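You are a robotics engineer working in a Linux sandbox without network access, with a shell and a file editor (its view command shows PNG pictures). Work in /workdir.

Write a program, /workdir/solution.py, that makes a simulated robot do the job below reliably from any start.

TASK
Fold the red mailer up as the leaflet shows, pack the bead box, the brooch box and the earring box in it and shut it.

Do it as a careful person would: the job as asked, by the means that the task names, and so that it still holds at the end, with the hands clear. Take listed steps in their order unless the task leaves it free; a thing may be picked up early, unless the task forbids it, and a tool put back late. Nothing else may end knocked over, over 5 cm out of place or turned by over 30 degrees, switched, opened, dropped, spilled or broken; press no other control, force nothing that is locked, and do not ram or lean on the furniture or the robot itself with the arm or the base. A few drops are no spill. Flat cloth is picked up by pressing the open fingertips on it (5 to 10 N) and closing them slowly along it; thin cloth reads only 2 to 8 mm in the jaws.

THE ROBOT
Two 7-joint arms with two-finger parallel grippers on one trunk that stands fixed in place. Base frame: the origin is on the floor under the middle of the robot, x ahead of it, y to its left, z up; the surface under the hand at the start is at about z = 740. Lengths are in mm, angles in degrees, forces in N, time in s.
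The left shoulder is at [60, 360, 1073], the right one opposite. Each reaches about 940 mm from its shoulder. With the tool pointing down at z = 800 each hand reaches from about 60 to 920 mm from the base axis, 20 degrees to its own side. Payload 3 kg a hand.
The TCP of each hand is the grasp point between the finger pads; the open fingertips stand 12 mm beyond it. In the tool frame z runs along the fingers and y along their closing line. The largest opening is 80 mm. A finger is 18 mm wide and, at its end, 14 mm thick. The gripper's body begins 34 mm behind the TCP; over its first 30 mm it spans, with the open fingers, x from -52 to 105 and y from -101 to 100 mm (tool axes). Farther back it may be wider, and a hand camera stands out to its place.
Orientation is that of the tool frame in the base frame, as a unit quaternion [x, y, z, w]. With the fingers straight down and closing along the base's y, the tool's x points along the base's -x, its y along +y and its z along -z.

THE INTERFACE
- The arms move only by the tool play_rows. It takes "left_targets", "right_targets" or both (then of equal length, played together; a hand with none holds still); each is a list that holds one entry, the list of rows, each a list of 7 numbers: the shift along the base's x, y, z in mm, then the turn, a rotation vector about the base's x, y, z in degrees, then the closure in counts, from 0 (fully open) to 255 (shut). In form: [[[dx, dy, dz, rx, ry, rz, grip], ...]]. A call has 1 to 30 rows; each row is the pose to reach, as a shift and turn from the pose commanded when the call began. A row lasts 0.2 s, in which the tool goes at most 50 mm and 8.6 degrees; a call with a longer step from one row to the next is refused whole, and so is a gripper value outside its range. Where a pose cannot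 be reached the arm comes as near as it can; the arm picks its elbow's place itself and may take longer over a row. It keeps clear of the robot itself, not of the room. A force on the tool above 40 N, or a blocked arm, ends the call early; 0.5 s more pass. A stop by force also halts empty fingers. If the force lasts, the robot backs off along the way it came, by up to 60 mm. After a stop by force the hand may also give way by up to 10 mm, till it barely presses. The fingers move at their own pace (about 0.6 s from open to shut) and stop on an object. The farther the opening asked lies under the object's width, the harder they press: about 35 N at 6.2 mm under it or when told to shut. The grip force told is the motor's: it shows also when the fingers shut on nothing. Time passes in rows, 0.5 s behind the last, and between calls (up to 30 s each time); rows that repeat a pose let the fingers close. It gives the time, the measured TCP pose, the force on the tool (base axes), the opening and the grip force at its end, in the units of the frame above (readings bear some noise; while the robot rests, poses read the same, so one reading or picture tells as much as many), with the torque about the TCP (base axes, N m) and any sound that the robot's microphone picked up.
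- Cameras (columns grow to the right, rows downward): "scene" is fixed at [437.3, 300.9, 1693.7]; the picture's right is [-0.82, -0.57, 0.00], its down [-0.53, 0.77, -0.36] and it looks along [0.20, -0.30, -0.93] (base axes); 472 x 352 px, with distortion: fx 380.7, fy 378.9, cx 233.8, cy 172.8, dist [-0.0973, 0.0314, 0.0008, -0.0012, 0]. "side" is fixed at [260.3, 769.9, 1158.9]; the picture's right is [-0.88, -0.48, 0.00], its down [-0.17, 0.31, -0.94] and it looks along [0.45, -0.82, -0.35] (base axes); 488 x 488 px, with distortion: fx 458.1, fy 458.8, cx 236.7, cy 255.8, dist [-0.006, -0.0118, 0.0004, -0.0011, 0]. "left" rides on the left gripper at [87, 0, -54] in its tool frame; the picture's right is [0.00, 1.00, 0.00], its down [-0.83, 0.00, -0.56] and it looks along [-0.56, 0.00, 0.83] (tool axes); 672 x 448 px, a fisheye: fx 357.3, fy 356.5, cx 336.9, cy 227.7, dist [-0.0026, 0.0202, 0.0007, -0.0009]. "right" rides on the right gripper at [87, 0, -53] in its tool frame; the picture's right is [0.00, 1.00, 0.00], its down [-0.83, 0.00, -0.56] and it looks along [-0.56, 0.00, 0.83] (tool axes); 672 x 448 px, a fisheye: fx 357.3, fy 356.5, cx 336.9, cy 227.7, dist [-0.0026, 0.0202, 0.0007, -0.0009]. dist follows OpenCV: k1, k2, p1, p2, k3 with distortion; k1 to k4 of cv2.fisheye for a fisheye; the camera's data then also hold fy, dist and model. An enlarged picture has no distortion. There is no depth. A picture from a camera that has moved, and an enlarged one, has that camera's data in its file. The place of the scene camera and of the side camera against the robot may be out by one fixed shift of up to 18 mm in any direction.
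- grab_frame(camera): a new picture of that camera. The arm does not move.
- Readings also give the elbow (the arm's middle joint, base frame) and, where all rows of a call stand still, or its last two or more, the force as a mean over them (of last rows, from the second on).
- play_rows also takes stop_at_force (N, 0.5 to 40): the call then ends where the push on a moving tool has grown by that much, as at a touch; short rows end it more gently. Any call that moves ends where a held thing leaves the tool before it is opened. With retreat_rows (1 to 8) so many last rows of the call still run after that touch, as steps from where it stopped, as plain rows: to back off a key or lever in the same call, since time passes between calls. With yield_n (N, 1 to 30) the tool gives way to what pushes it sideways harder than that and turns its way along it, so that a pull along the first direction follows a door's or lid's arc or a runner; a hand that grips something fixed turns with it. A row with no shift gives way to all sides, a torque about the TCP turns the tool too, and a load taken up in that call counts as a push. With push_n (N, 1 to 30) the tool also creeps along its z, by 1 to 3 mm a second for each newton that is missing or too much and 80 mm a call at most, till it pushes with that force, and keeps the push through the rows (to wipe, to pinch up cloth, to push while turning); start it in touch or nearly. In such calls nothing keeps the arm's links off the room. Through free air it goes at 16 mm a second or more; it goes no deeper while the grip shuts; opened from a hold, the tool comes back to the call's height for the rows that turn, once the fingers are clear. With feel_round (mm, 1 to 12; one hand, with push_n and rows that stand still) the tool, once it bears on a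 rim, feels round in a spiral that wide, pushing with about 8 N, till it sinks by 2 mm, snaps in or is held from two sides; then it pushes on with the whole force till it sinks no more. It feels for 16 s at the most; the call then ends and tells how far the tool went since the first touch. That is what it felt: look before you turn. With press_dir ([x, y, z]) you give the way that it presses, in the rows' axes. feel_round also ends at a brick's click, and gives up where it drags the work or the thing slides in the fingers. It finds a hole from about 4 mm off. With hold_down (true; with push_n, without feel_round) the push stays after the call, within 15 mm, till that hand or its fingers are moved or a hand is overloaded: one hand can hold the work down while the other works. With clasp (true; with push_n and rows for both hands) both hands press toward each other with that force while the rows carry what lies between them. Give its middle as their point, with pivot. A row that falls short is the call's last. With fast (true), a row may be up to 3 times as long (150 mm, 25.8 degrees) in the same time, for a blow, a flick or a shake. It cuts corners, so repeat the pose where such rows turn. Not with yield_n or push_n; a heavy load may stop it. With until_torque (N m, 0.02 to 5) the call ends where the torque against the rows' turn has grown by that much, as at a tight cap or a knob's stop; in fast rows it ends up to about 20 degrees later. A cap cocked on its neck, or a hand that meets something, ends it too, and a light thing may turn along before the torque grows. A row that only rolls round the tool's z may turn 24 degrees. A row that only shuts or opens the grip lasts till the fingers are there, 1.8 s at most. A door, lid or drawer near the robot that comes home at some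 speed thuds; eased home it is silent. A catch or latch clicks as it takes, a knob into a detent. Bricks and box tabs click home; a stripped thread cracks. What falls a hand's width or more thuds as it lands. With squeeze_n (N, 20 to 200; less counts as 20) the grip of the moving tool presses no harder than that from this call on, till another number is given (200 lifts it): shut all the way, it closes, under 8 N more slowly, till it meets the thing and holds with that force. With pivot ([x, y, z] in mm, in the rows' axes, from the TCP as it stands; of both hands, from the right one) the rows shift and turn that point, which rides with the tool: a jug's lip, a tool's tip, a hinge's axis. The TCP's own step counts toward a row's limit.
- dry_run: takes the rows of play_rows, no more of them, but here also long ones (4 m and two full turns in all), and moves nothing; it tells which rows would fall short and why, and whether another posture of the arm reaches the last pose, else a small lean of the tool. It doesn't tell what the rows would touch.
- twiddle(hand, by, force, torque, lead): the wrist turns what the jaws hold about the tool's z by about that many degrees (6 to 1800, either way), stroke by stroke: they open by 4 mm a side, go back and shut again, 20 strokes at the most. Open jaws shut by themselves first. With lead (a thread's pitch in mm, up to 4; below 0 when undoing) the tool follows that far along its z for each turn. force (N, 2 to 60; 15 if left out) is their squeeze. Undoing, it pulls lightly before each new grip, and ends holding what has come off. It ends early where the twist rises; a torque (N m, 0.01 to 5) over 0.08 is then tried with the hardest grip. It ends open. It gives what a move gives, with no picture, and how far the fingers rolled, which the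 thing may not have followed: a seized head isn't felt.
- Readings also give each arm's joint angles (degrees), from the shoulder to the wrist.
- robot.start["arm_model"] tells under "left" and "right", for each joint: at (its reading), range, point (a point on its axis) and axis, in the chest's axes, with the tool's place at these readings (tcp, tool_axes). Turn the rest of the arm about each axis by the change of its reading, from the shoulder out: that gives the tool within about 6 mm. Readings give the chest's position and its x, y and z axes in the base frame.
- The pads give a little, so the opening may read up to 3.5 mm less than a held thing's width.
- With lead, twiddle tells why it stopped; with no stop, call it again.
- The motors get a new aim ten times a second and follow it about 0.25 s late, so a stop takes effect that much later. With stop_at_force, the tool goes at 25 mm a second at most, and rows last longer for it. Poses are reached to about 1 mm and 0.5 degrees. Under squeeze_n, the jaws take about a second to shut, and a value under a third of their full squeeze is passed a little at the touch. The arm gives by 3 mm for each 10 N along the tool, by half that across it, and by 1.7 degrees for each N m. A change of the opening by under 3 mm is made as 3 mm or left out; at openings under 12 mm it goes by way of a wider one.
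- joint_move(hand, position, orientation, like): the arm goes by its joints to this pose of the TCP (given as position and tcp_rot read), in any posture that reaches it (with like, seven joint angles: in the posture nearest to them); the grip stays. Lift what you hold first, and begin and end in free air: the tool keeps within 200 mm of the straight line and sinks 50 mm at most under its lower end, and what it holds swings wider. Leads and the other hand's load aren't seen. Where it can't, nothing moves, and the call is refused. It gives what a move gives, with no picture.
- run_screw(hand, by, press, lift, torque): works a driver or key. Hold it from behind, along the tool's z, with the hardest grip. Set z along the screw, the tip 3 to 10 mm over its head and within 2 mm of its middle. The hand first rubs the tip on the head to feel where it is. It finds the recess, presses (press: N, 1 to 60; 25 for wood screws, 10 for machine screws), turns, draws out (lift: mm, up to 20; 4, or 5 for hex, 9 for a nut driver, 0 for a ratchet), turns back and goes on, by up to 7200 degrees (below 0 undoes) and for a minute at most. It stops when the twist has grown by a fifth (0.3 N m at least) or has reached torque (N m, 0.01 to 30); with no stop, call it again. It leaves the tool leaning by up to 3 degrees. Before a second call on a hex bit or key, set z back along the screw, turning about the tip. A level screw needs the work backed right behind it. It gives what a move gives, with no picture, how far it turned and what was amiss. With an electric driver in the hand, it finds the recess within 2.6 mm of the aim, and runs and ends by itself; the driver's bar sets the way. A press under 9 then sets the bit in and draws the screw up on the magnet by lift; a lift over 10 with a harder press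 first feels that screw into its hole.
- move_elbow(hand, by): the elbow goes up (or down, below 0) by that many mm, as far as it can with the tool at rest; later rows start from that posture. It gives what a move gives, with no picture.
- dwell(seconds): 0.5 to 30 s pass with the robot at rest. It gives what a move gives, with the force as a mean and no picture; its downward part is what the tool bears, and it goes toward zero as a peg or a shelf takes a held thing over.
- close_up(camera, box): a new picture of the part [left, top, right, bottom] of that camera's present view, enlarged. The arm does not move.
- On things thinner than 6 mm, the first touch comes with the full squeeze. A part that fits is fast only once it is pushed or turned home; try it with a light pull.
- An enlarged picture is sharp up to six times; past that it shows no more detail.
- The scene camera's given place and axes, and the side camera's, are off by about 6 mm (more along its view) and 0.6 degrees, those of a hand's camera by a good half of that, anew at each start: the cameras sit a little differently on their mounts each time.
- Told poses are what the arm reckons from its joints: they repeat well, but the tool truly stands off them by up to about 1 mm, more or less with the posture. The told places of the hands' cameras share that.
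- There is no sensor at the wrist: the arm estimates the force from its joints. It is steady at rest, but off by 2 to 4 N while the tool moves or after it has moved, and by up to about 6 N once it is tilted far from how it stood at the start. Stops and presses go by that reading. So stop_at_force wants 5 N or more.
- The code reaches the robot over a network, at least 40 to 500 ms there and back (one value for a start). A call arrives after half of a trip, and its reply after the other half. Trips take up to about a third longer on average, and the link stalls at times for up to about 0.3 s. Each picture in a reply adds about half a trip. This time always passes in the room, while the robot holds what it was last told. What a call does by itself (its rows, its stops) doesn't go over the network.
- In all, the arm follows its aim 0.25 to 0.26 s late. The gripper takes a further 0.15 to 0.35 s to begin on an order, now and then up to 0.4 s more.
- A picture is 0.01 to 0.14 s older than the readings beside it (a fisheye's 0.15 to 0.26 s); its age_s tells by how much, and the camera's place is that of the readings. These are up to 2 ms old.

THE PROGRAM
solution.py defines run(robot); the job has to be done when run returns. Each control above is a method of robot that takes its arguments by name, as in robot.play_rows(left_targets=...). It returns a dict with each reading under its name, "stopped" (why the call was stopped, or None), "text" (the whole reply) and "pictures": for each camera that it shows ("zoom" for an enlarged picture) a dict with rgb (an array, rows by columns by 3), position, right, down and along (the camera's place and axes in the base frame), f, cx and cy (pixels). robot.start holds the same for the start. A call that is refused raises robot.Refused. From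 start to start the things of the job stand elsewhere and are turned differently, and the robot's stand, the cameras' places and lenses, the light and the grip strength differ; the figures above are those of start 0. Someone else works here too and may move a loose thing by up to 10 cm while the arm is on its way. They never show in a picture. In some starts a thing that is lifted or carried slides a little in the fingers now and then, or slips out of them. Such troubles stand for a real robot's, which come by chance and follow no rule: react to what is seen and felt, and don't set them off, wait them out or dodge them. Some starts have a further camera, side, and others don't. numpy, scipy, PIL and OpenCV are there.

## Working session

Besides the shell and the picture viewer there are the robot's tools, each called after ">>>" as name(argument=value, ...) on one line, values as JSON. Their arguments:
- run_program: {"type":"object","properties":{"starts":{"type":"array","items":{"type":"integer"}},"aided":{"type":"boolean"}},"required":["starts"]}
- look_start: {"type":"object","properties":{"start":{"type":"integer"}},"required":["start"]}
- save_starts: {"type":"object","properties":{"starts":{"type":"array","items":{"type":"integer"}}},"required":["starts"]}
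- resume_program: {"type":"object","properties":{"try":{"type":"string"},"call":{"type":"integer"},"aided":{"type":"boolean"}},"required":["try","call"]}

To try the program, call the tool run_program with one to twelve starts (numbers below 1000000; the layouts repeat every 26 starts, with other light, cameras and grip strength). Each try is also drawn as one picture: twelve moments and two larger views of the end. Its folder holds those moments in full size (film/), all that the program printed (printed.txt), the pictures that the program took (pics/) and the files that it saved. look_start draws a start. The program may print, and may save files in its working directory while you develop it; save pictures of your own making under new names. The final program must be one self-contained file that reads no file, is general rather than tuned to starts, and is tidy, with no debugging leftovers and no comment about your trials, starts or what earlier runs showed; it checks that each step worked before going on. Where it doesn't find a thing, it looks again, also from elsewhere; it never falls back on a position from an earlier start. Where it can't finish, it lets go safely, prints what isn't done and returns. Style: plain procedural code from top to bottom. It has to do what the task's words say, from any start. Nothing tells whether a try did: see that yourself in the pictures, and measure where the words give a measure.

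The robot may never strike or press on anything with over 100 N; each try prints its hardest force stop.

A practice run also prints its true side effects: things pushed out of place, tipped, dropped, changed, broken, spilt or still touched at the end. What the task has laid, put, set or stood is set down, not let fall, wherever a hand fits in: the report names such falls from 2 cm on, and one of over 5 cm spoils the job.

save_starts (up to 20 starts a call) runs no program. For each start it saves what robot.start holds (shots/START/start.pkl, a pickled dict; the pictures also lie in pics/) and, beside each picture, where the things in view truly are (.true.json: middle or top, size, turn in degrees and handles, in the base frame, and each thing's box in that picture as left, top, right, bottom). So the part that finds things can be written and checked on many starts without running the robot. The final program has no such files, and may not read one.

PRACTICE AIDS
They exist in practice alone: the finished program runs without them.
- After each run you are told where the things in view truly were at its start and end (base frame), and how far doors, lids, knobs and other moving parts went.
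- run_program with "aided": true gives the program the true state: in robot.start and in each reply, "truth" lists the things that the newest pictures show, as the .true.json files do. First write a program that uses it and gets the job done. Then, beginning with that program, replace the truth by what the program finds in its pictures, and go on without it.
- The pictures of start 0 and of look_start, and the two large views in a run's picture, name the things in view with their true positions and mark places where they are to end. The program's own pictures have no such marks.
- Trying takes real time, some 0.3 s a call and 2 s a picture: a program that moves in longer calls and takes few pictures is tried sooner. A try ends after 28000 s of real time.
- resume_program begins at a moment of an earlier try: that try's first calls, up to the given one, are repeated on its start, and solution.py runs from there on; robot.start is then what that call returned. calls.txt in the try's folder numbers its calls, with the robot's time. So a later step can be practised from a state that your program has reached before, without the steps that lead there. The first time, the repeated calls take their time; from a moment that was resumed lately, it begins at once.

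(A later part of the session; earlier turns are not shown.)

```bash
cd /workdir; ls; ls dev; cat dev/lib0.py dev/lib1.py
```

```text
dev
pics
runs
shots
solution.py
start0
v
A.pkl
B.pkl
e1.py
e2.py
e3.py
e4.py
e5.py
e6.py
e7.py
e8.py
kin.py
l1.py
l2.py
l3.py
l4.py
l4b.py
l5.py
l6.py
l7.py
l8.py
l9.py
last.sh
lib0.py
lib1.py
mk.sh
s1.py
s2.py
s3.py
sim.py
t.py
t1.py
t2.py
t3.py
t4.py
t5.py
u1.py
import numpy as np, cv2, json, pickle
from scipy.spatial.transform import Rotation as Rot
A=np.array
def log(*a):
    with open('log.txt','a') as f: print(*a,file=f)
TABLE=740.0
S={'robot':None,'cmd':{},'grip':{},'last':None}
def unit(v):
    v=A(v,float); return v/np.linalg.norm(v)
def rz(a): return Rot.from_euler('z',a,degrees=True).as_matrix()
def rv(axis,a): return Rot.from_rotvec(unit(axis)*np.radians(a)).as_matrix()
def frame(z,x):
    z=unit(z); x=A(x,float); x=unit(x-z*(x@z)); return np.column_stack([x,np.cross(z,x),z])
DOWN=frame([0,0,-1],[-1,0,0])
def measured(h,r=None):
    r=r or S['last']
    return A(r[h+'_position'],float),Rot.from_quat(r[h+'_tcp_rot']).as_matrix()
def init(robot):
    S['robot']=robot; r=robot.start
    if 'left_position' not in r: r=robot.dwell(seconds=0.5)
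    S['last']=r
    for h in('left','right'):
        S['cmd'][h]=measured(h); S['grip'][h]=r[h+'_grip_width']
def counts(w): return float(np.clip(round(255*(1-w/80.0)),0,255))
def split(R,mid=0):
    """an orientation as a lean (rotation vector) after a roll about the vertical"""
    z=R[:,2]; ax=np.cross([0,0,-1.],z); lean=ax/(np.linalg.norm(ax)+1e-12)*np.arccos(np.clip(-z[2],-1,1))
    x=Rot.from_rotvec(-lean).apply(R[:,0]); roll=np.degrees(np.arctan2(-x[1],-x[0]))
    return lean,(roll-mid+180)%360-180+mid
def interp(p0,R0,p1,R1,n,mid=0):
    (l0,r0),(l1,r1)=split(R0,mid),split(R1,mid)
    return [(p0+(p1-p0)*t,Rot.from_rotvec(l0+(l1-l0)*t).as_matrix()@rz(r0+(r1-r0)*t)@DOWN) for t in np.arange(1,n+1)/n]
def nsteps(p0,R0,p1,R1,step,rstep,mid=0):
    (l0,r0),(l1,r1)=split(R0,mid),split(R1,mid)
    turn=np.degrees(np.linalg.norm(l1-l0))*0.75+abs(r1-r0)
    turn=max(turn,np.degrees(Rot.from_matrix(R1@R0.T).magnitude()))
    return max(1,int(np.ceil(max(np.linalg.norm(p1-p0)/step,turn/rstep)-1e-6)))
def play(paths,**kw):
    """paths: hand -> list of (p,R,width)"""
    n=max(len(v) for v in paths.values())
    paths={h:v+[v[-1]]*(n-len(v)) for h,v in paths.items()}
    for i in range(0,n,30):
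        args={}
        for h,v in paths.items():
            p0,R0=S['cmd'][h]
            args[h+'_targets']=[[[*map(float,p-p0),*map(float,np.degrees(Rot.from_matrix(R@R0.T).as_rotvec())),counts(w)] for p,R,w in v[i:i+30]]]
        r=S['robot'].play_rows(**args,**kw); S['last']=r
        for h,v in paths.items():
            p,R,w=v[i:i+30][-1]; S['cmd'][h]=(p,R); S['grip'][h]=w
        extra=[l for l in r['text'].split('\n') if not l.startswith(('clock','left_','right_','chest','left joints','right joints','stops so far'))]
        if extra and 'as much as was asked' not in extra[0]: log('  !',r['clock'],' '.join(extra)[:260])
        for h in paths:
            e=np.linalg.norm(measured(h)[0]-S['cmd'][h][0])
            if e>12 and not r['stopped']: log('  ! off',h,round(e,1)); S['cmd'][h]=measured(h)
        if r['stopped'] or 'push_n' in kw or 'yield_n' in kw:
            for h in paths: S['cmd'][h]=measured(h)
            if r['stopped']: break
    return r
def path(h,pts,step=40,rstep=8):
    p0,R0=S['cmd'][h]; w=S['grip'][h]; out=[]; mid=45 if h=='left' else -45
    for q in pts:
        p1=p0 if q[0] is None else A(q[0],float)
        R1=R0 if len(q)<2 or q[1] is None else q[1]
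        w1=w if len(q)<3 or q[2] is None else q[2]
        n=nsteps(p0,R0,p1,R1,step,rstep,mid)
        out+=[(p,R,w+(w1-w)*(k+1)/n) for k,(p,R) in enumerate(interp(p0,R0,p1,R1,n,mid))]; w=w1
        p0,R0=p1,R1
    return out
def go(h,p=None,R=None,w=None,step=40,rstep=8,**kw):
    return play({h:path(h,[(p,R,w)],step,rstep)},**kw)
def via(h,pts,step=40,rstep=8,**kw):
    return play({h:path(h,pts,step,rstep)},**kw)
def project(c,P):
    d=A(P,float).reshape(-1,3)-c['position']
    x,y,z=d@c['right'],d@c['down'],d@c['along']
    m=c.get('model')
    if m=='fisheye':
        r=np.hypot(x,y)+1e-9; t=np.arctan2(r,z); k=c['dist']
        s=t*(1+k[0]*t**2+k[1]*t**4+k[2]*t**6+k[3]*t**8)/r
        u,v=x*s,y*s
    else:
        u,v=x/z,y/z
        if m=='radial':
            k=c['dist']; r2=np.minimum(u*u+v*v,2); s=1+k[0]*r2+k[1]*r2**2+k[4]*r2**3
            u,v=u*s+2*k[2]*u*v+k[3]*(r2+2*u*u),v*s+k[2]*(r2+2*v*v)+2*k[3]*u*v
    return np.column_stack([c['f']*u+c['cx'],c.get('fy',c['f'])*v+c['cy']])
def truth(r=None):
    return {t['name'].replace('red mailer ',''):t for t in (r or S['last']).get('truth',[])}
def save(name,obj): pickle.dump(obj,open(name+'.pkl','wb'))
M={}
def set_mailer(c,yaw): M['c']=A([c[0],c[1],TABLE]); M['R']=rz(yaw)
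def mailer_truth(r=None):
    m=truth(r)['red mailer']; set_mailer(m['centre'],m['yaw'])
def W(p): return M['c']+M['R']@A(p,float)
def Minv(p): return M['R'].T@(A(p,float)-M['c'])
def tip(p,z,x,off=(0,0,12)):
    """TCP pose that puts the tool point off at p (mailer frame)"""
    R=M['R']@frame(z,x); return W(p)-R@A(off,float),R
SH={'front wall':'F','back wall':'B','lid':'lid','tuck flap':'tuck'}
for s,S_ in(('left','L'),('right','R')):
    for n,k in(('front ear','fe'),('back ear','be'),('outer wall','o'),('wall top','t'),('inner wall','i'),('lid wing','w')): SH[s+' '+n]=S_+k
def st(tag='',r=None,hands=('left','right')):
    r=r or S['last']; T=truth(r); o=f"{tag} t{r['clock']:.0f} "
    for h in hands:
        p,R=measured(h,r)
        o+=f"{h[0]}:{','.join(f'{x:.0f}' for x in Minv(p+R[:,2]*12))} F{','.join(f'{x:.0f}' for x in M['R'].T@A(r[h+'_ft_force']))} w{r[h+'_grip_width']:.0f} "
    if 'red mailer' in T:
        m=T['red mailer']; o+=f" M{','.join(f'{x:.0f}' for x in Minv(m['centre']))} y{m['yaw']:.0f} "
    o+=' '.join(f"{k}={T[n]['now']:.0f}" for n,k in SH.items() if n in T and abs(T[n]['now'])>3.5)
    if S.get('q'): o+=' q'+' '.join(str(np.round(r.get(h+'_joint angles',[0])).astype(int).tolist()).replace(' ','') for h in hands)
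    log(o)
def snap(cam='scene',p=(0,0,30),rad=170):
    robot=S['robot']; c=S['cams'][cam] if cam in('scene','side') else robot.grab_frame(camera=cam)['pictures'][cam]
    q=W(p); x,y=project(c,q)[0]; d=c['f']*rad/np.linalg.norm(q-c['position']); H,Wd=c['rgb'].shape[:2]
    r=robot.close_up(camera=cam,box=[int(max(0,x-d)),int(max(0,y-d)),int(min(Wd,x+d)),int(min(H,y+d))])
    S['last']={**S['last'],'truth':r.get('truth',[])}
    return r
def cams(robot):
    S['cams']={k:robot.grab_frame(camera=k)['pictures'][k] for k in('scene','side')}
def touch(h,d,f=6,step=3):
    p,R=S['cmd'][h]
    return go(h,p+A(d,float),step=step,stop_at_force=f)
def press(h,n=12,rows=6):
    p,R=S['cmd'][h]
    return play({h:[(p,R,S['grip'][h])]*rows},push_n=n,hold_down=True)
def sd(a): return np.sin(np.radians(a))
def cd(a): return np.cos(np.radians(a))
def Fm(h): return M['R'].T@A(S['last'][h+'_ft_force'])
def ang(k):
    T=truth()
    for n,kk in SH.items():
        if kk==k and n in T: return T[n]['now']
def dwell(s): S['last']=S['robot'].dwell(seconds=s)
```

```bash
cd /workdir; cat dev/u1.py; echo ------; cat dev/e7.py; echo ------; cat dev/e8.py
```

```text
CARD=2.7
U,V,H=np.eye(3)
SIDE={1:'right',-1:'left'}
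def sync():
    T=truth(); m=T.get('red mailer')
    if m is None: snap(); T=truth(); m=T['red mailer']
    src=[[0,0]]; dst=[m['centre'][:2]]
    for n,p in(('front wall',(0,-51.5)),('back wall',(0,51.5)),('left outer wall',(-88.3,0)),('right outer wall',(88.3,0))):
        if n in T: src.append(p); dst.append(T[n]['pivot'][:2])
    src=A(src,float); dst=A(dst,float); a=src-src.mean(0); b=dst-dst.mean(0)
    yaw=m['yaw']
    if len(src)>=4:
        y2=np.degrees(np.arctan2((a[:,0]*b[:,1]-a[:,1]*b[:,0]).sum(),(a*b).sum())); yaw=yaw+np.clip((y2-yaw+180)%360-180,-0.5,0.5)
    c=dst.mean(0)-rz(yaw)[:2,:2]@src.mean(0); set_mailer(c,yaw)
def look(): snap(); sync()
def shot(tag,**k):
    if hasattr(type(S['robot']),'shot'): S['robot'].shot(tag,**k)
    elif S.get('pics'): snap('side')
def fingers(p,z,x,side=None,w=0,face=0):
    """pose with the tip (or the face of the finger on that side) at p"""
    R=frame(z,x); off=A([0,0,12.])
    if side is not None: off[1]=np.sign(R[:,1]@A(side,float))*(w/2+face)
    return tip(p,z,x,off)
def aside(s,pitch,yaw=0):
    """tool axes for a hand that comes from side s, pitched down, yawed toward the front"""
    d=-s*U*cd(yaw)-V*sd(yaw)
    return d*cd(pitch)-H*sd(pitch),d*sd(pitch)+H*cd(pitch)
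def std(p,w=0,lean=None,side=None,face=0):
    """hand from above, jaws along u, camera to the front; lean: (toward u, toward v) of the hand, degrees"""
    lu,lv=lean or (0,0); z=-unit([np.tan(np.radians(lu)),np.tan(np.radians(lv)),1])
    return fingers(p,z,-V,side,w,face)
def transit(h,p,R,w=None,high=150):
    p0,R0=S['cmd'][h]; top=TABLE+high
    if h in S.setdefault('stale',set()):
        go(h,A([p0[0],p0[1],max(p0[2]+10,top)])); S['cmd'][h]=measured(h); S['stale'].discard(h); p0,R0=S['cmd'][h]
    via(h,[(A([p0[0],p0[1],max(p0[2],top)]),R0),(A([p[0],p[1],max(p[2],top)]),R,w),(p,R)])
def crease(a,r,u,off=0,f=1):
    """point off behind the front (f=-1) or back wall at angle a, r from its crease"""
    return A([u,f*(51.5+r*cd(a)+off*sd(a)),CARD/2+r*sd(a)-off*cd(a)])
def hold(h,uv,z,x,w,n=25,top=CARD,high=150):
    z=unit(z); p=A([uv[0],uv[1],top+7*np.hypot(z[0],z[1])])
    transit(h,*fingers(p+H*30,z,x),w,high); f0=Fm(h)[2]; go(h,*fingers(p+H*2,z,x),step=10); give=0.15*(-H+z*(-z@H)); asked=0
    for k in range(4):
        asked+=0.9*(n-(Fm(h)[2]-f0)); go(h,*fingers(p+give*asked,z,x),step=2)
        if Fm(h)[2]-f0>n-4: break
    st('hold',hands=[h])
def hold_side(s,n=28): hold(SIDE[s],(s*182,0),*aside(s,52),76,n)
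def release(h,up=90,out=(0,0,0)):
    p,R=measured(h); via(h,[(p+H*4,R)],step=3); go(h,p+H*up+M['R']@A(out,float))
def park(s): transit(SIDE[s],*std([s*260,-20,200]),None,200)
def lift_front():
    hold('right',(50,62),*aside(1,55),80)
    at=lambda v,h:fingers([-35,v,h],-H,-U,V,80,14)
    transit('left',*at(-124,6),80); via('left',[at(-124,0.2),at(-119,0.2)],step=2); f0=Fm('left')
    for k in range(14):
        go('left',*at(-118+k,0.2))
        if (f0-Fm('left'))@V>6: break
    st(f'felt{k}',hands=['left']); v0=-118+k
    via('left',[at(v0+63*(1-cd(t))+t/60,0.2+62*sd(t)) for t in(2,4,7,10,15,20,27,34,41,48,55,62,68)],step=7); st('arc',hands=['left'])
    dwell(4)
    via('left',[at(-100,52),at(-125,55),at(-125,100)],step=20); st('rest')
def grip_front(s,a,u,r=40,lean=0):
    """pose of the hand from side s that holds the front wall at angle a"""
    down=V*cd(a)-H*sd(a)
    return fingers(crease(a,r,u,0,-1),down*cd(lean)-s*U*sd(lean),s*U)
def pinch_front(s,a,u,lean=0,high=150):
    h=SIDE[s]; transit(h,*grip_front(s,a,u,85,lean),56,high); go(h,*grip_front(s,a,u,40,lean),step=15); go(h,w=0); st('pinched',hands=[h])
def heaved(pose,up,roll):
    """that pose after the mailer is raised and rolled (right side up) about its middle"""
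    Q=rv(M['R']@-V,roll); return M['c']+Q@(pose[0]-M['c'])+H*up,Q@pose[1]
def swung(pose,b):
    """that pose after the base is swung up by b about the back wall's crease"""
    Q=rv(M['R']@-U,b); c=W([0,51.5,CARD/2]); return c+Q@(pose[0]-c),Q@pose[1]
def carry(c,yaw,a=58,u=-35):
    pinch_front(-1,a,u,18,110); release('right',120,(130,0,0)); p,R=S['cmd']['left']; go('left',p+H*12,step=15)
    set_mailer(c,yaw); p,R=grip_front(-1,a,u,40,18); via('left',[(p+H*12,R),(p,R)],step=15,rstep=4); st('carried',hands=['left'])
def raise_back(c,yaw,u=-35):
    hold('right',(62,152),*aside(1,52),76,20); shot('hold')
    at=lambda b:swung(grip_front(-1,np.interp(b,(0,30,84),(58,40,22)),u,40,18),b)
    via('left',[at(b) for b in(6,12,20,30,40,50,60,72,84)],step=12,rstep=5); st('swung'); shot('swung'); dwell(7)
    via('left',[at(b) for b in(70,58,48)],step=12,rstep=5); release('right',30,(150,0,0)); st('let go')
    set_mailer(c,yaw)
    via('left',[(p+H*3,R) for p,R in(at(b) for b in(35,22,10,0))]+[grip_front(-1,b,u,40,18) for b in(58,75,90)],step=12,rstep=5); dwell(3); st('F90',hands=['left'])
    via('left',[grip_front(-1,b,u,40,18) for b in(75,58)],step=12,rstep=5); go('left',w=40); go('left',*grip_front(-1,58,u,100,18)); st('B rest',hands=['left'])
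def bear(h,n):
    f0=Fm(h)[2]-3; p,R=S['cmd'][h]; down=0
    for k in range(5):
        down+=np.clip(0.45*(n-(Fm(h)[2]-f0)),0,5); go(h,p-H*down,step=2); st(f'down{down:.0f}',hands=[h])
        if Fm(h)[2]-f0>n-2: break
    dwell(8); st('held',hands=[h])
def overfold_back(rest=46,u=15):
    h='right'
    def edge(a): return std(crease(a,220+0.3*(a-rest),u,1.4)+V*9-H*24,0,(10,0))
    def at(a,r,lean): return std(crease(a,r,u,1.4)+A([0,6.5*sd(a-lean),-2*cd(a)]),0,(10,lean))
    p,R=edge(rest); transit(h,p+M['R']@V*22,R,0,215)
    via(h,[edge(a) for a in np.linspace(rest,72,6)]+[at(a,200,l) for a,l in((85,0),(100,0),(115,5),(128,12),(139,20))],step=14); st('B over',hands=[h]); shot('B over')
    via(h,[at(a,r,22) for a,r in((137,150),(134,100),(132,60),(134,46),(139,46))],step=12); st('slid',hands=[h])
    bear(h,15); shot('B pushed')
    via(h,[at(a,r,l) for a,r,l in((134,60,22),(134,150,22),(130,205,12),(110,205,0),(90,205,0),(72,205,0),(72,250,0))],step=25); st('B rest',hands=[h])
def overfold_front(rest=50,u=30):
    h='right'; ln=(12,-5)
    edge=lambda a:std(crease(a,63,u,1.4,-1)-V*9-H*19,0,ln)
    at=lambda a,r:std(crease(a,r,u,1.4,-1)+A([0,-6.5*sd(a),-2*cd(a)]),0,ln)
    via(h,[std([u,-40,260],0,ln)]); transit(h,*std([u,-128,18],0,ln),0,high=120)
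    via(h,[edge(a) for a in(rest,60,72,85)]+[at(a,44) for a in(100,112,125,138)],step=10); st('F over',hands=[h])
    bear(h,15); shot('F over')
    via(h,[at(115,50),at(80,55),std([u,-100,90],0,ln)],step=25); st('F rest',hands=[h])
def ears(s,a=85,hh=33,pitch=24):
    h=SIDE[s]; wall=51.5+hh*cd(a)
    def one(f,e,extra=0,d=38):
        off=1.4+extra; p=[s*(85+d*cd(e)+off*sd(e)),f*(wall-d*sd(e)+off*cd(e)),hh]
        if f<0: return (*fingers(p,*aside(s,pitch),V,0,14),0)
        w=np.interp(e,(0,75),(70,40)); return (*fingers(p,*aside(s,pitch),V,w),w)
    def both(e,d,outer):
        u=85+d*cd(e)+1.4*sd(e); w=2*(wall-d*sd(e)+1.4*cd(e))-28*outer
        return (*fingers([s*u,0,hh],*aside(s,pitch)),w)
    out=M['R']@U*s
    for f,deep in((1,75),(-1,85)):
        p,R,w=one(f,0,10)
        if f>0: transit(h,p+out*50,R,w,110)
        via(h,[(p+out*50,R,w),(p,R,w)],step=30); via(h,[one(f,e) for e in np.linspace(0,deep,6)],step=6); st('ear',hands=[h]); shot('ear'); dwell(2)
        p,R,w=one(f,25,4); via(h,[one(f,deep-25,2),(p,R,w),(p+out*45,R,w)],step=15); st('rest',hands=[h])
    via(h,[(*fingers([s*155,0,hh],*aside(s,pitch)),76),(*fingers([s*117,0,hh],*aside(s,pitch)),76)],step=15); st('ears',hands=[h]); shot('ears')
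    via(h,[both(e,40,0) for e in(35,45,55,65,75,90)]+[both(e,26,1) for e in(105,120,135)],step=5); st('both',hands=[h]); shot('both'); dwell(8)
    via(h,[both(110,26,1),(*fingers([s*150,0,hh+10],*aside(s,pitch)),20)],step=15); st('ears rest',hands=[h])
def raise_flap(s,a=85):
    h,g=SIDE[s],SIDE[-s]; u=-s*60
    at=lambda t,r=105:fingers([s*(88.3+r*cd(t)+5*sd(t)),-30,1.35+r*sd(t)-7*cd(t)],*aside(s,np.interp(t,(25,45,90),(32,20,25))))
    pinch_front(-s,a,u,24); transit(h,*fingers([s*262,-30,45],*aside(s,32)),0)
    p,R=grip_front(-s,90,u,40,24); go(g,p,R,step=8,rstep=5); st('F90',hands=[g])
    go(g,*heaved((p,R),38,s*11),step=15,rstep=4); st('heaved',hands=[g])
    go(h,*at(27,108),step=20); shot('under'); go(g,p,R,step=8,rstep=3); st('on shelf')
    via(h,[at(t) for t in(35,45,60,75,85,93)],step=14); st('flap up'); shot('flap up')
def roll(s,v=-14):
    h=SIDE[s]; V2=((-90,10),); dwell(5)
    at=lambda t,r=105:fingers([s*(88.3+r*cd(t)+5*sd(t)),-30,1.35+r*sd(t)-7*cd(t)],*aside(s,25))
    via(h,[at(70),at(48,115),at(42,165)],step=25); st('flap rest',hands=[h])
    push=lambda u,hh,w,l:(*std([s*u,v,hh],w,(s*l,0),-s*U,14),w)
    pad=lambda u,hh,w,l:(*std([s*u,v,hh],w,(s*l,0),s*U,0),w)
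    transit(h,*push(200,70,0,45)[:2],0,high=150)
    for q in(push(165,75,0,45),push(130,92,10,45),push(105,100,30,45),push(86,102,50,45),push(66,96,55,45),pad(94,50,52,45),pad(90.5,46,50,35),pad(90.5,46,46,18),pad(90.5,46,44,0),pad(90.5,25,40,0)):
        via(h,[q],step=10,rstep=5); st('roll',hands=[h]); shot('roll',views=V2)
    for w in(30,22,16,12,6): via(h,[pad(90.2,25,w,0)]*2); st(f'w{w}',hands=[h])
def unclamp(s,v=-14):
    h=SIDE[s]; go(h,*std([s*85,v,25]),36); go(h,*std([s*85,v,130])); st('rolled')
def unpinch(s):
    h=SIDE[s]; go(h,w=36); go(h,*grip_front(s,90,s*60,120,24)); st('free')
------
def run(robot):
    init(robot); cams(robot); mailer_truth(robot.start); look()
    lift_front(); carry((560,-150),-92); look(); raise_back((585,-170),-92); look(); st('seen'); hold_side(-1); look()
    overfold_back(); look(); overfold_front(48); look(); ears(1); snap('side'); release('left'); look()
    hold_side(1); look(); ears(-1); snap('side'); release('right'); park(1); look(); st('ears done')
    raise_flap(1); roll(1); snap('side'); unclamp(1); park(1); unpinch(-1); park(-1); look(); st('end')
------
def run(robot):
    init(robot); cams(robot); look()
    if robot.start['clock']<200:
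        s=1; h='right'; hh=33; pitch=24; wall=54.4
        def one(f,e,extra=0,d=38):
            off=1.4+extra; p=[s*(85+d*cd(e)+off*sd(e)),f*(wall-d*sd(e)+off*cd(e)),hh]
            w=np.interp(e,(0,75),(70,40)); return (*fingers(p,*aside(s,pitch),V,w),w)
        out=M['R']@U; p,R,w=one(1,0,10); transit(h,p+out*50,R,w,110); go(h,p,R)
        for e in(0,10,20,30,40,50,60,75):
            via(h,[one(1,e)],step=6); snap('scene',(85,50,70),110); st(f'e{e}',hands=[h])
            if e in(30,60): snap('side',(85,30,70),130)
```

```bash
cd /workdir; cat dev/sim.py; cat dev/l9.py; cat dev/kin.py
```

```text
"""rough stand-in for the robot and the mailer, for trying paths"""
import numpy as np, mujoco, cv2, pickle, copy
from scipy.spatial.transform import Rotation as Rot
from scipy.spatial import ConvexHull
import kin
A=np.array; T=2.7
def mir(P): return [(-u,v) for u,v in P]
def rect(u0,u1,v0,v1): return [(u0,v0),(u1,v0),(u1,v1),(u0,v1)]
PAN=[('base',None,None,None,rect(-87,87,-50.3,50.3),0),
 ('front wall','base',(0,-51.5),(-1,0),rect(-84,84,-114.5,-52.8),170),
 ('back wall','base',(0,51.5),(1,0),rect(-84,84,52.8,113.3),170),
 ('lid','back wall',(0,114.6),(1,0),rect(-77,77,115.9,213),154),
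 ('tuck flap','lid',(0,214),(1,0),[(-73.5,215.3),(73.5,215.3),(73.5,252),(69,264),(57,271),(-57,271),(-69,264),(-73.5,252)],147)]
ear=[(86.3,54.8),(128,54.8),(132.5,59),(132.5,97.7),(106.5,111.2),(86.3,112.7)]
wing=[(78.3,118),(92,122),(106,130),(118,143),(127,160),(131,175),(132,190),(78.3,210)]
for s,n in((1,'right'),(-1,'left')):
    f=(lambda P:P) if s>0 else mir; ax=(0,-s)
    PAN+=[(n+' front ear','front wall',(85*s,-83),ax,f([(u,-v) for u,v in ear]),58),(n+' back ear','back wall',(85*s,83),ax,f(ear),58),
      (n+' outer wall','base',(88.3*s,0),ax,f(rect(89.6,150.5,-53,53)),106),(n+' wall top',n+' outer wall',(151.3*s,0),ax,f(rect(152,157.5,-49,49)),100),
      (n+' inner wall',n+' wall top',(158.2*s,0),ax,f([(159,-49),(219.3,-46),(219.3,46),(159,49)]),98),(n+' lid wing','lid',(77*s,164),ax,f(wing),92)]
def box(x0,x1,y0,y1,z0,z1): return [(x,y,z) for x in(x0,x1) for y in(y0,y1) for z in(z0,z1)]
def cyl(r,z0,z1): return [(r*np.cos(a),r*np.sin(a),z) for a in np.arange(12)*np.pi/6 for z in(z0,z1)]
HAND={'body':box(-22,22,-101,101,-34,-40)+box(-31,31,-100,100,-45,-100),'blk':box(-52,-28,-19,19,-43,-85),
 'cam':[(87+a*0.83+b*0.56,y,-54+a*0.56-b*0.83) for a in(-14,14) for b in(0,26) for y in(-15,15)],
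 'rod':box(30,36,-4,4,-100,-108)+box(88,94,-4,4,-66,-74),'wrist':cyl(50,-100,-290)}
FING=[(x,y,z) for x,z in((-9,9.5),(9,9.5),(-6.5,12),(6.5,12)) for y in(0,14)]+box(-9,9,0,1,-6,-5)+box(-10.5,10.5,8,25,-25,-40)
from scipy.spatial import cKDTree
CLOUD=[];CN=[]
for n,P in HAND.items():
    P=A(P,float); hl=ConvexHull(P); rg=np.random.default_rng(0)
    for t in hl.simplices:
        ar=np.linalg.norm(np.cross(P[t[1]]-P[t[0]],P[t[2]]-P[t[0]]))/2
        Q=np.vstack([P[t[:1]],rg.dirichlet([1,1,1],int(ar/150)+1)@P[t]]); CLOUD+=list(Q); CN+=[n]*len(Q)
CLOUD=A(CLOUD)
def vs(P): return ' '.join(f'{c/1000:.5f}' for p in P for c in p)
class Refused(Exception): pass
class Robot:
    Refused=Refused
    def __init__(s,c=(575,-190),yaw=-95,mu=1.0,k=0.22,setf=0.55,peak=0.55,ik=False,boxes=()):
        s.k=k; s.setf=setf; s.peak=peak; s.ik=ik; s.shots=[]; s.worst={}
        assets=''; s.mesh={}
        def mesh(n,P,extra=''):
            nonlocal assets; assets+=f'<mesh name="{n}" vertex="{vs(P)}"/>'; s.mesh[n]=A(P,float); return f'<geom name="{n}" type="mesh" mesh="{n}" {extra}/>'
        def body(p):
            n,par,piv,ax,P,L=p; area=ConvexHull(P).volume
            x=f'<body name="{n}"'+(f' pos="{c[0]/1000} {c[1]/1000} {(740+T/2)/1000}" euler="0 0 {yaw}"><freejoint/>' if par is None else
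              f'><joint name="{n}" pos="{piv[0]/1000} {piv[1]/1000} 0" axis="{ax[0]} {ax[1]} 0" stiffness="{k*5.73*L/170}" damping="{0.006*L/170}" frictionloss="{0.008*L/170}" armature="2e-5" range="-60 178"/>')
            x+=mesh(n,[(u,v,z) for u,v in P for z in(-T/2,T/2)],f'mass="{area*0.5e-6}"')
            return x+''.join(body(q) for q in PAN if q[1]==n)+'</body>'
        w=body(PAN[0])
        for h in('left','right'):
            ct=f'contype="2" conaffinity="1" friction="{mu}"'
            w+=f'<body name="{h}0" gravcomp="1"><inertial pos="0 0 0" mass="0.5" diaginertia=".003 .003 .003"/>'+''.join(f'<joint name="{h}{i}" type="slide" axis="{a}" stiffness="6700" damping="130"/>' for i,a in enumerate(('1 0 0','0 1 0','0 0 1')))
            w+=f'<joint name="{h}b" type="ball" stiffness="34" damping="0.7"/><body name="{h}" gravcomp="1"><inertial pos="0 0 0" mass="0.5" diaginertia=".003 .003 .003"/><joint name="{h}z" type="slide" axis="0 0 1" stiffness="6700" damping="130"/>'
            w+=''.join(mesh(h+' '+n,P,ct) for n,P in HAND.items())
            for sg in(1,-1): w+=f'<body name="{h}f{sg}" gravcomp="1"><joint name="{h}f{sg}" type="slide" axis="0 {sg} 0" damping="60" armature="0.2"/>'+mesh(f'{h} finger{sg}',[(x,y*sg,z) for x,y,z in FING],ct+' mass="0.05"')+''.join(f'<geom name="{h} pad{sg}{x}{z}" type="sphere" size="0.002" pos="{x/1000} {sg*0.0017} {z/1000}" mass="0.001" {ct}/>' for x in(-7,7) for z in(-4,10))+'</body>'
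            w+='</body></body>'
        for i,(p,a,sz) in enumerate(boxes):
            w+=f'<body name="box{i}" pos="{p[0]/1000} {p[1]/1000} 0.748" euler="0 0 {a}"><freejoint/>'+mesh(f'box{i}',box(-sz[0]/2,sz[0]/2,-sz[1]/2,sz[1]/2,-8,8),'mass="0.025"')+'</body>'
        act=''.join(f'<position joint="{h}f1" kp="22000" forcerange="-70 70"/>' for h in('left','right'))
        eq=''.join(f'<joint joint1="{h}f1" joint2="{h}f-1" solref="0.002 1"/>' for h in('left','right'))
        xml=f'''<mujoco><option timestep="0.001" integrator="implicitfast" cone="elliptic" impratio="30"><flag multiccd="enable"/></option>
        <default><geom friction="{min(mu,0.6)}" solref="0.003 1" solimp="0.97 0.995 0.001"/></default><asset>{assets}</asset>
        <worldbody><geom name="table" type="plane" size="2 2 .1" pos="0 0 0.74"/>{w}</worldbody><equality>{eq}</equality><actuator>{act}</actuator></mujoco>'''
        s.m=m=mujoco.MjModel.from_xml_string(xml); s.d=mujoco.MjData(m)
        s.hq=A([m.joint(p[0]).qposadr[0] for p in PAN[1:]]); s.names=[p[0] for p in PAN[1:]]; s.top=np.zeros(len(s.hq)); s.rest=s.top*0; s.locked={}; s.hj=A([m.joint(p[0]).id for p in PAN[1:]]); s.My=A([p[5] for p in PAN[1:]])*k/170
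        s.cmd={'left':(A([533.9,313.6,991.7]),Rot.from_quat([0,1,0,0])),'right':(A([555.,-180.8,995.8]),Rot.from_quat([0,1,0,0]))}
        s.w={'left':80.,'right':80.}; s.wt=dict(s.w); s.q={h:A(kin.AM[h]['at'],float) for h in s.w}
        for h in s.cmd:
            s.aim(h,*s.cmd[h]); a=m.joint(h+'0').qposadr[0]; s.d.qpos[a:a+7]=m.qpos_spring[a:a+7]; s.d.qpos[a+8:a+10]=0.04
        s.d.ctrl[:]=0.04; s.notes=[]; s.run(0.2); s.start=s.reply()
    def aim(s,h,p,R):
        a=s.m.joint(h+'0').qposadr[0]; q=R.as_quat(); s.m.qpos_spring[a:a+3]=p/1000; s.m.qpos_spring[a+3:a+7]=q[[3,0,1,2]]
    def law(s):
        t=np.degrees(s.top); t2=np.maximum(t,17); now=np.degrees(s.d.qpos[s.hq])
        s.rest=np.maximum(s.rest,0.5*np.maximum(0,t-7)); s.rest+=np.maximum(0,0.6*(now-4)-s.rest)*(t>14)*0.005/3.5
        s.m.qpos_spring[s.hq]=np.radians(s.rest)
        s.m.jnt_stiffness[s.hj]=s.My*(1+s.peak*np.exp(-(t2-17)/30))/np.radians(t2-s.setf*(t2-7))
    def force(s,h):
        a=s.m.joint(h+'0').qposadr[0]; v=s.m.joint(h+'0').dofadr[0]
        return 6700*(s.d.qpos[a:a+3]-s.m.qpos_spring[a:a+3])+130*s.d.qvel[v:v+3]
    def run(s,t,f=None):
        n=int(round(t/0.005)); m,d=s.m,s.d
        for i in range(n):
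            if f: f((i+1)/n)
            for j,h in enumerate(('left','right')):
                s.w[h]+=np.clip(s.wt[h]-s.w[h],-0.65,0.65); d.ctrl[j]=s.w[h]/2000
            mujoco.mj_step(m,d,5)
            s.top=np.maximum(s.top,d.qpos[s.hq]); s.law()
            for side in('left','right'):
                ii=[s.names.index(side+n) for n in(' outer wall',' wall top',' inner wall')]; a=np.degrees(d.qpos[s.hq[ii]])
                if side not in s.locked and a[0]>84 and a.sum()>265: s.locked[side]=ii; s.notes.append('click '+side)
                if side in s.locked:
                    m.qpos_spring[s.hq[ii]]=np.pi/2
                    for k in ii: m.jnt_stiffness[m.joint(s.names[k]).id]=3
        for i in range(d.ncon):
            c=d.contact[i]; a,b=m.geom(c.geom1).name,m.geom(c.geom2).name
            if any(k in a+b for k in(' body',' blk',' cam',' rod',' wrist')):
                F=np.zeros(6); mujoco.mj_contactForce(m,d,i,F); k=a+'/'+b
                if F[0]>0.05: s.worst[k]=max(s.worst.get(k,0),round(F[0],1))
    def gap(s):
        Q=[CLOUD@s.d.body(h).xmat.reshape(3,3).T+s.d.body(h).xpos*1000 for h in('left','right')]
        d,j=cKDTree(Q[0]).query(Q[1],distance_upper_bound=40); i=d.argmin()
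        return (d[i]/1000,CN[j[i]],CN[i]) if np.isfinite(d[i]) else (1,)
    def reply(s,stopped=None):
        m,d=s.m,s.d; r={'clock':round(d.time,1),'stopped':stopped,'pictures':{}}
        for h in s.cmd:
            b=d.body(h); r[h+'_position']=b.xpos*1000; r[h+'_tcp_rot']=b.xquat[[1,2,3,0]].copy(); r[h+'_ft_force']=s.force(h)
            r[h+'_grip_width']=float(d.joint(h+'f1').qpos[0]+d.joint(h+'f-1').qpos[0])*1000
        b=d.body('base'); R=b.xmat.reshape(3,3)
        r['truth']=[{'name':'red mailer','centre':b.xpos*1000,'yaw':np.degrees(np.arctan2(R[1,0],R[0,0])),'tilt':int(round(np.degrees(np.arccos(min(1,R[2,2])))))}]
        r['truth']+=[{'name':'red mailer '+n,'now':np.degrees(d.qpos[q]),'pivot':d.joint(n).xanchor*1000} for n,q in zip(s.names,s.hq)]
        if s.worst: s.notes.append('hit '+str({k:float(v) for k,v in s.worst.items()})); s.worst={}
        r['text']='\n'.join(s.notes+([stopped] if stopped else [])) or 'clock'; s.notes=[]
        return r
    def play_rows(s,left_targets=None,right_targets=None,**kw):
        rows={h:A(v[0]) for h,v in(('left',left_targets),('right',right_targets)) if v}; c0=dict(s.cmd); stop=None; bad={}; near=(1,)
        for i in range(len(next(iter(rows.values())))):
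            old=dict(s.cmd); dr={}
            for h,v in rows.items():
                if 'push_n' in kw: z=A(kw.get('press_dir',old[h][1].as_matrix()[:,2]),float); c0[h]=(c0[h][0]+z*np.clip(0.15*(kw['push_n']+s.force(h)@z),-3,3),c0[h][1])
                s.cmd[h]=(c0[h][0]+v[i,:3],Rot.from_rotvec(v[i,3:6],degrees=True)*c0[h][1]); s.wt[h]=80*(1-v[i,6]/255)
                dr[h]=(s.cmd[h][1]*old[h][1].inv()).as_rotvec()
                if np.linalg.norm(s.cmd[h][0]-old[h][0])>50.01 or np.linalg.norm(dr[h])>np.radians(24.1): raise Refused('long row')
                if s.ik:
                    s.q[h],e,er,pts=kin.ik(h,s.cmd[h][0],s.cmd[h][1].as_matrix(),s.q[h],10)
                    if e>3 or er>2 or pts[5][2]<800: bad[h]=(round(e),round(er),np.round(s.q[h]).astype(int).tolist(),int(pts[5][2]))
            qs={h:(Rot.from_rotvec(np.outer(np.arange(1,41)/40,dr[h]))*old[h][1]).as_quat()[:,[3,0,1,2]] for h in rows}
            ad={h:s.m.joint(h+'0').qposadr[0] for h in rows}
            def f(t):
                for h in rows:
                    a=ad[h]; s.m.qpos_spring[a:a+3]=(old[h][0]+t*(s.cmd[h][0]-old[h][0]))/1000; s.m.qpos_spring[a+3:a+7]=qs[h][int(round(t*40))-1]
            s.run(0.2,f); near=min(near,s.gap()) if i%2==0 else near
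            for h in s.cmd:
                if np.linalg.norm(s.force(h))>45: stop=f'force {h} row {i} {np.round(s.force(h))}'
            if stop:
                for h in s.cmd: s.cmd[h]=(s.d.body(h).xpos*1000,s.cmd[h][1]); s.aim(h,*s.cmd[h])
                break
        if bad: s.notes.append(f'IK {bad}')
        if near[0]<0.03: s.notes.append(f'hands near {near[0]*1000:.0f} {near[1:]}')
        s.run(0.5); return s.reply(stop)
    def dwell(s,seconds): s.run(seconds); return s.reply()
    def preset(s,d):
        for n,a in d.items():
            i=s.names.index(n); s.top[i]=np.radians(a); s.rest[i]=0.6*(a-4); s.law(); s.d.qpos[s.hq[i]]=s.m.qpos_spring[s.hq[i]]
        s.run(0.3); s.start=s.reply()
    def state(s): return copy.deepcopy((s.d.qpos,s.m.qpos_spring,s.m.jnt_stiffness,s.top,s.rest,s.locked,s.cmd,s.w,s.wt,s.q))
    def restore(s,x):
        s.d.qpos[:],s.m.qpos_spring[:],s.m.jnt_stiffness[:],s.top,s.rest,s.locked,s.cmd,s.w,s.wt,s.q=copy.deepcopy(x); s.d.qvel[:]=0; s.run(0.1); s.start=s.reply()
    def shot(s,tag,views=((-50,28),),focus=(0,20,60),k=0.85,n=360):
        b=s.d.body('base'); Rb=b.xmat.reshape(3,3); yaw=np.degrees(np.arctan2(Rb[1,0],Rb[0,0])); Rm=Rot.from_euler('z',yaw,degrees=True).as_matrix(); c=A([*b.xpos[:2]*1000,740])+Rm@A(focus,float)
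        for az,el in views:
            a,e=np.radians(az),np.radians(el); eye=Rm@A([np.cos(a)*np.cos(e),np.sin(a)*np.cos(e),np.sin(e)]); rt=Rm@A([-np.sin(a),np.cos(a),0]); up=np.cross(eye,rt)
            im=np.full((n,n,3),225,np.uint8); zb=np.full((n,n),-1e9); X,Y=np.meshgrid(np.arange(n),np.arange(n))
            for name,P in s.mesh.items():
                bb=s.d.body(s.m.geom(name).bodyid[0]); Q=(P@bb.xmat.reshape(3,3).T+bb.xpos*1000-c)@A([rt,-up,eye]).T*k+[n/2,n/2,0]; hull=ConvexHull(Q)
                col=A((60,60,200) if name in s.names or name=='base' else (60,160,60) if name.startswith('box') else (90,90,90) if 'finger' in name or 'cam' in name or 'blk' in name else (220,190,150) if 'left' in name else (170,220,220))
                for tri,eq in zip(hull.simplices,hull.equations):
                    if eq[2]<0.02: continue
                    mk=np.zeros((n,n),np.uint8); cv2.fillConvexPoly(mk,np.round(Q[tri,:2]*8).astype(np.int32),1,shift=3); mk=mk>0
                    z=np.minimum(-(eq[0]*X[mk]+eq[1]*Y[mk]+eq[3])/eq[2],Q[tri,2].max()); ok=z>zb[mk]; yy,xx=Y[mk][ok],X[mk][ok]; zb[yy,xx]=z[ok]
                    im[yy,xx]=col*(0.62+0.38*(eq[:3]@[-0.45,-0.7,0.55]))
            cv2.putText(im,tag,(4,14),0,0.5,(0,0,0),1); s.shots.append(im)
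    def sheet(s,f='/workdir/v/s.png',per=4):
        I=s.shots+[s.shots[0]*0]*(-len(s.shots)%per); cv2.imwrite(f,np.vstack([np.hstack(I[i:i+per]) for i in range(0,len(I),per)]))
def load(*files):
    g={}
    for f in files: exec(open('/workdir/dev/'+f).read(),g)
    g['log']=print; g['snap']=lambda *a,**k:None; g['cams']=lambda r:None
    return g
import sim,time,pickle,re,sys
g=sim.load('lib0.py','lib1.py','u1.py','e7.py'); globals().update(g)
r=sim.Robot((593,-130),-87,ik=True); run(r); r.sheet(per=6)
from lib0 import *
_S=pickle.load(open('/workdir/shots/0/start.pkl','rb')); AM=_S['arm_model']; CH=A([0,0,1073.])
def _rod(a,t):
    K=A([[0,-a[2],a[1]],[a[2],0,-a[0]],[-a[1],a[0],0]]); return np.eye(3)+np.sin(t)*K+(1-np.cos(t))*K@K
def fk(h,q):
    m=AM[h]; R=np.eye(3); t=CH.copy(); pts=[];ax=[]
    for i in range(7):
        a=unit(m['axis'][i]); p=A(m['point'][i]); pts.append(R@p+t); ax.append(R@a)
        Ri=_rod(a,np.radians(q[i]-m['at'][i])); t=t+R@(p-Ri@p); R=R@Ri
    return R@A(m['tcp'])+t,R@A(m['tool_axes']).T,A(pts),A(ax)
def ik(h,p,R,q0=None,it=60):
    m=AM[h]; lim=A(m['range']); q=A(m['at'] if q0 is None else q0,float).copy(); mid=lim.mean(1); half=(lim[:,1]-lim[:,0])/2
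    for k in range(it):
        p1,R1,pts,ax=fk(h,q)
        e=np.r_[(p-p1)/300,Rot.from_matrix(R@R1.T).as_rotvec()]
        J=np.vstack([np.cross(ax,p1-pts).T/300,ax.T])
        n=np.linalg.norm(e); e=e*min(1,0.3/(n+1e-9))
        Ji=J.T@np.linalg.inv(J@J.T+1e-3*np.eye(6))
        s=(q-mid)/half; g=-0.15*s**7-0.01*s*A([1,0,1,0,1,0,0])
        dq=Ji@e+(np.eye(7)-Ji@J)@g*(k<it-8)
        q=np.clip(q+np.degrees(dq),lim[:,0]+2,lim[:,1]-2)
        if n<1e-3 and k>6: break
    p1,R1,pts,ax=fk(h,q)
    return q,np.linalg.norm(p-p1),np.degrees(Rot.from_matrix(R@R1.T).magnitude()),pts
def reach(h,p,R,q0=None,turn=None):
    """follow a straight path from q0"""
    q=A(AM[h]['at'] if q0 is None else q0,float); p0,R0,_,_=fk(h,q)
    for pp,RR in interp(p0,R0,p,R,nsteps(p0,R0,p,R,80,20)): q,e,er,pts=ik(h,pp,RR,q,12)
    return ik(h,p,R,q)
def show(tag,h,p,R,q0=None):
    q,e,er,pts=reach(h,p,R,q0)
    print(f"{tag:22s}{h[0]} q{np.round(q).astype(int).tolist()} err {e:.0f}/{er:.0f} elbow{np.round(pts[3]).astype(int).tolist()} wrist{np.round(pts[5]).astype(int).tolist()}")
    return q
if __name__=='__main__':
    p,R,pts,ax=fk('right',[-1.6,63.7,30.4,72.3,-15.6,85.0,-154.3]); print(p,Rot.from_matrix(R).as_quat(),pts[3])
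    show('t','right',p,R,[10,20,4,110,0,56,-100])
    def pose(pos,az,tilt,cam_up=True):
        d=A([np.cos(np.radians(az)),np.sin(np.radians(az)),0]); z=d*np.sin(np.radians(tilt))+A([0,0,-np.cos(np.radians(tilt))])
        return A(pos,float),frame(z,(d+[0,0,1e-3]) if cam_up else -d)
    for pos in([520,-200,790],[620,-250,790]):
      for az in(0,45,90,135,180,-45,-90):
        q=None
        # turn first while upright
        for a in np.linspace(180,az if az<=180 else az,6): q=reach('right',*pose(pos,a,1),q)[0]
        for t in (45,70): q=show(f'{pos[0]} az{az} t{t} camup','right',*pose(pos,az,t),q)
    for pos in([520,-100,790],[620,-170,790]):
      for az in(0,-45,-90,-135):
        q=None
        for a in np.linspace(-180,az,6): q=reach('left',*pose(pos,a,1),q)[0]
        for t in (20,45,70): q=show(f'{pos[0]} az{az} t{t} camup','left',*pose(pos,az,t),q)
```

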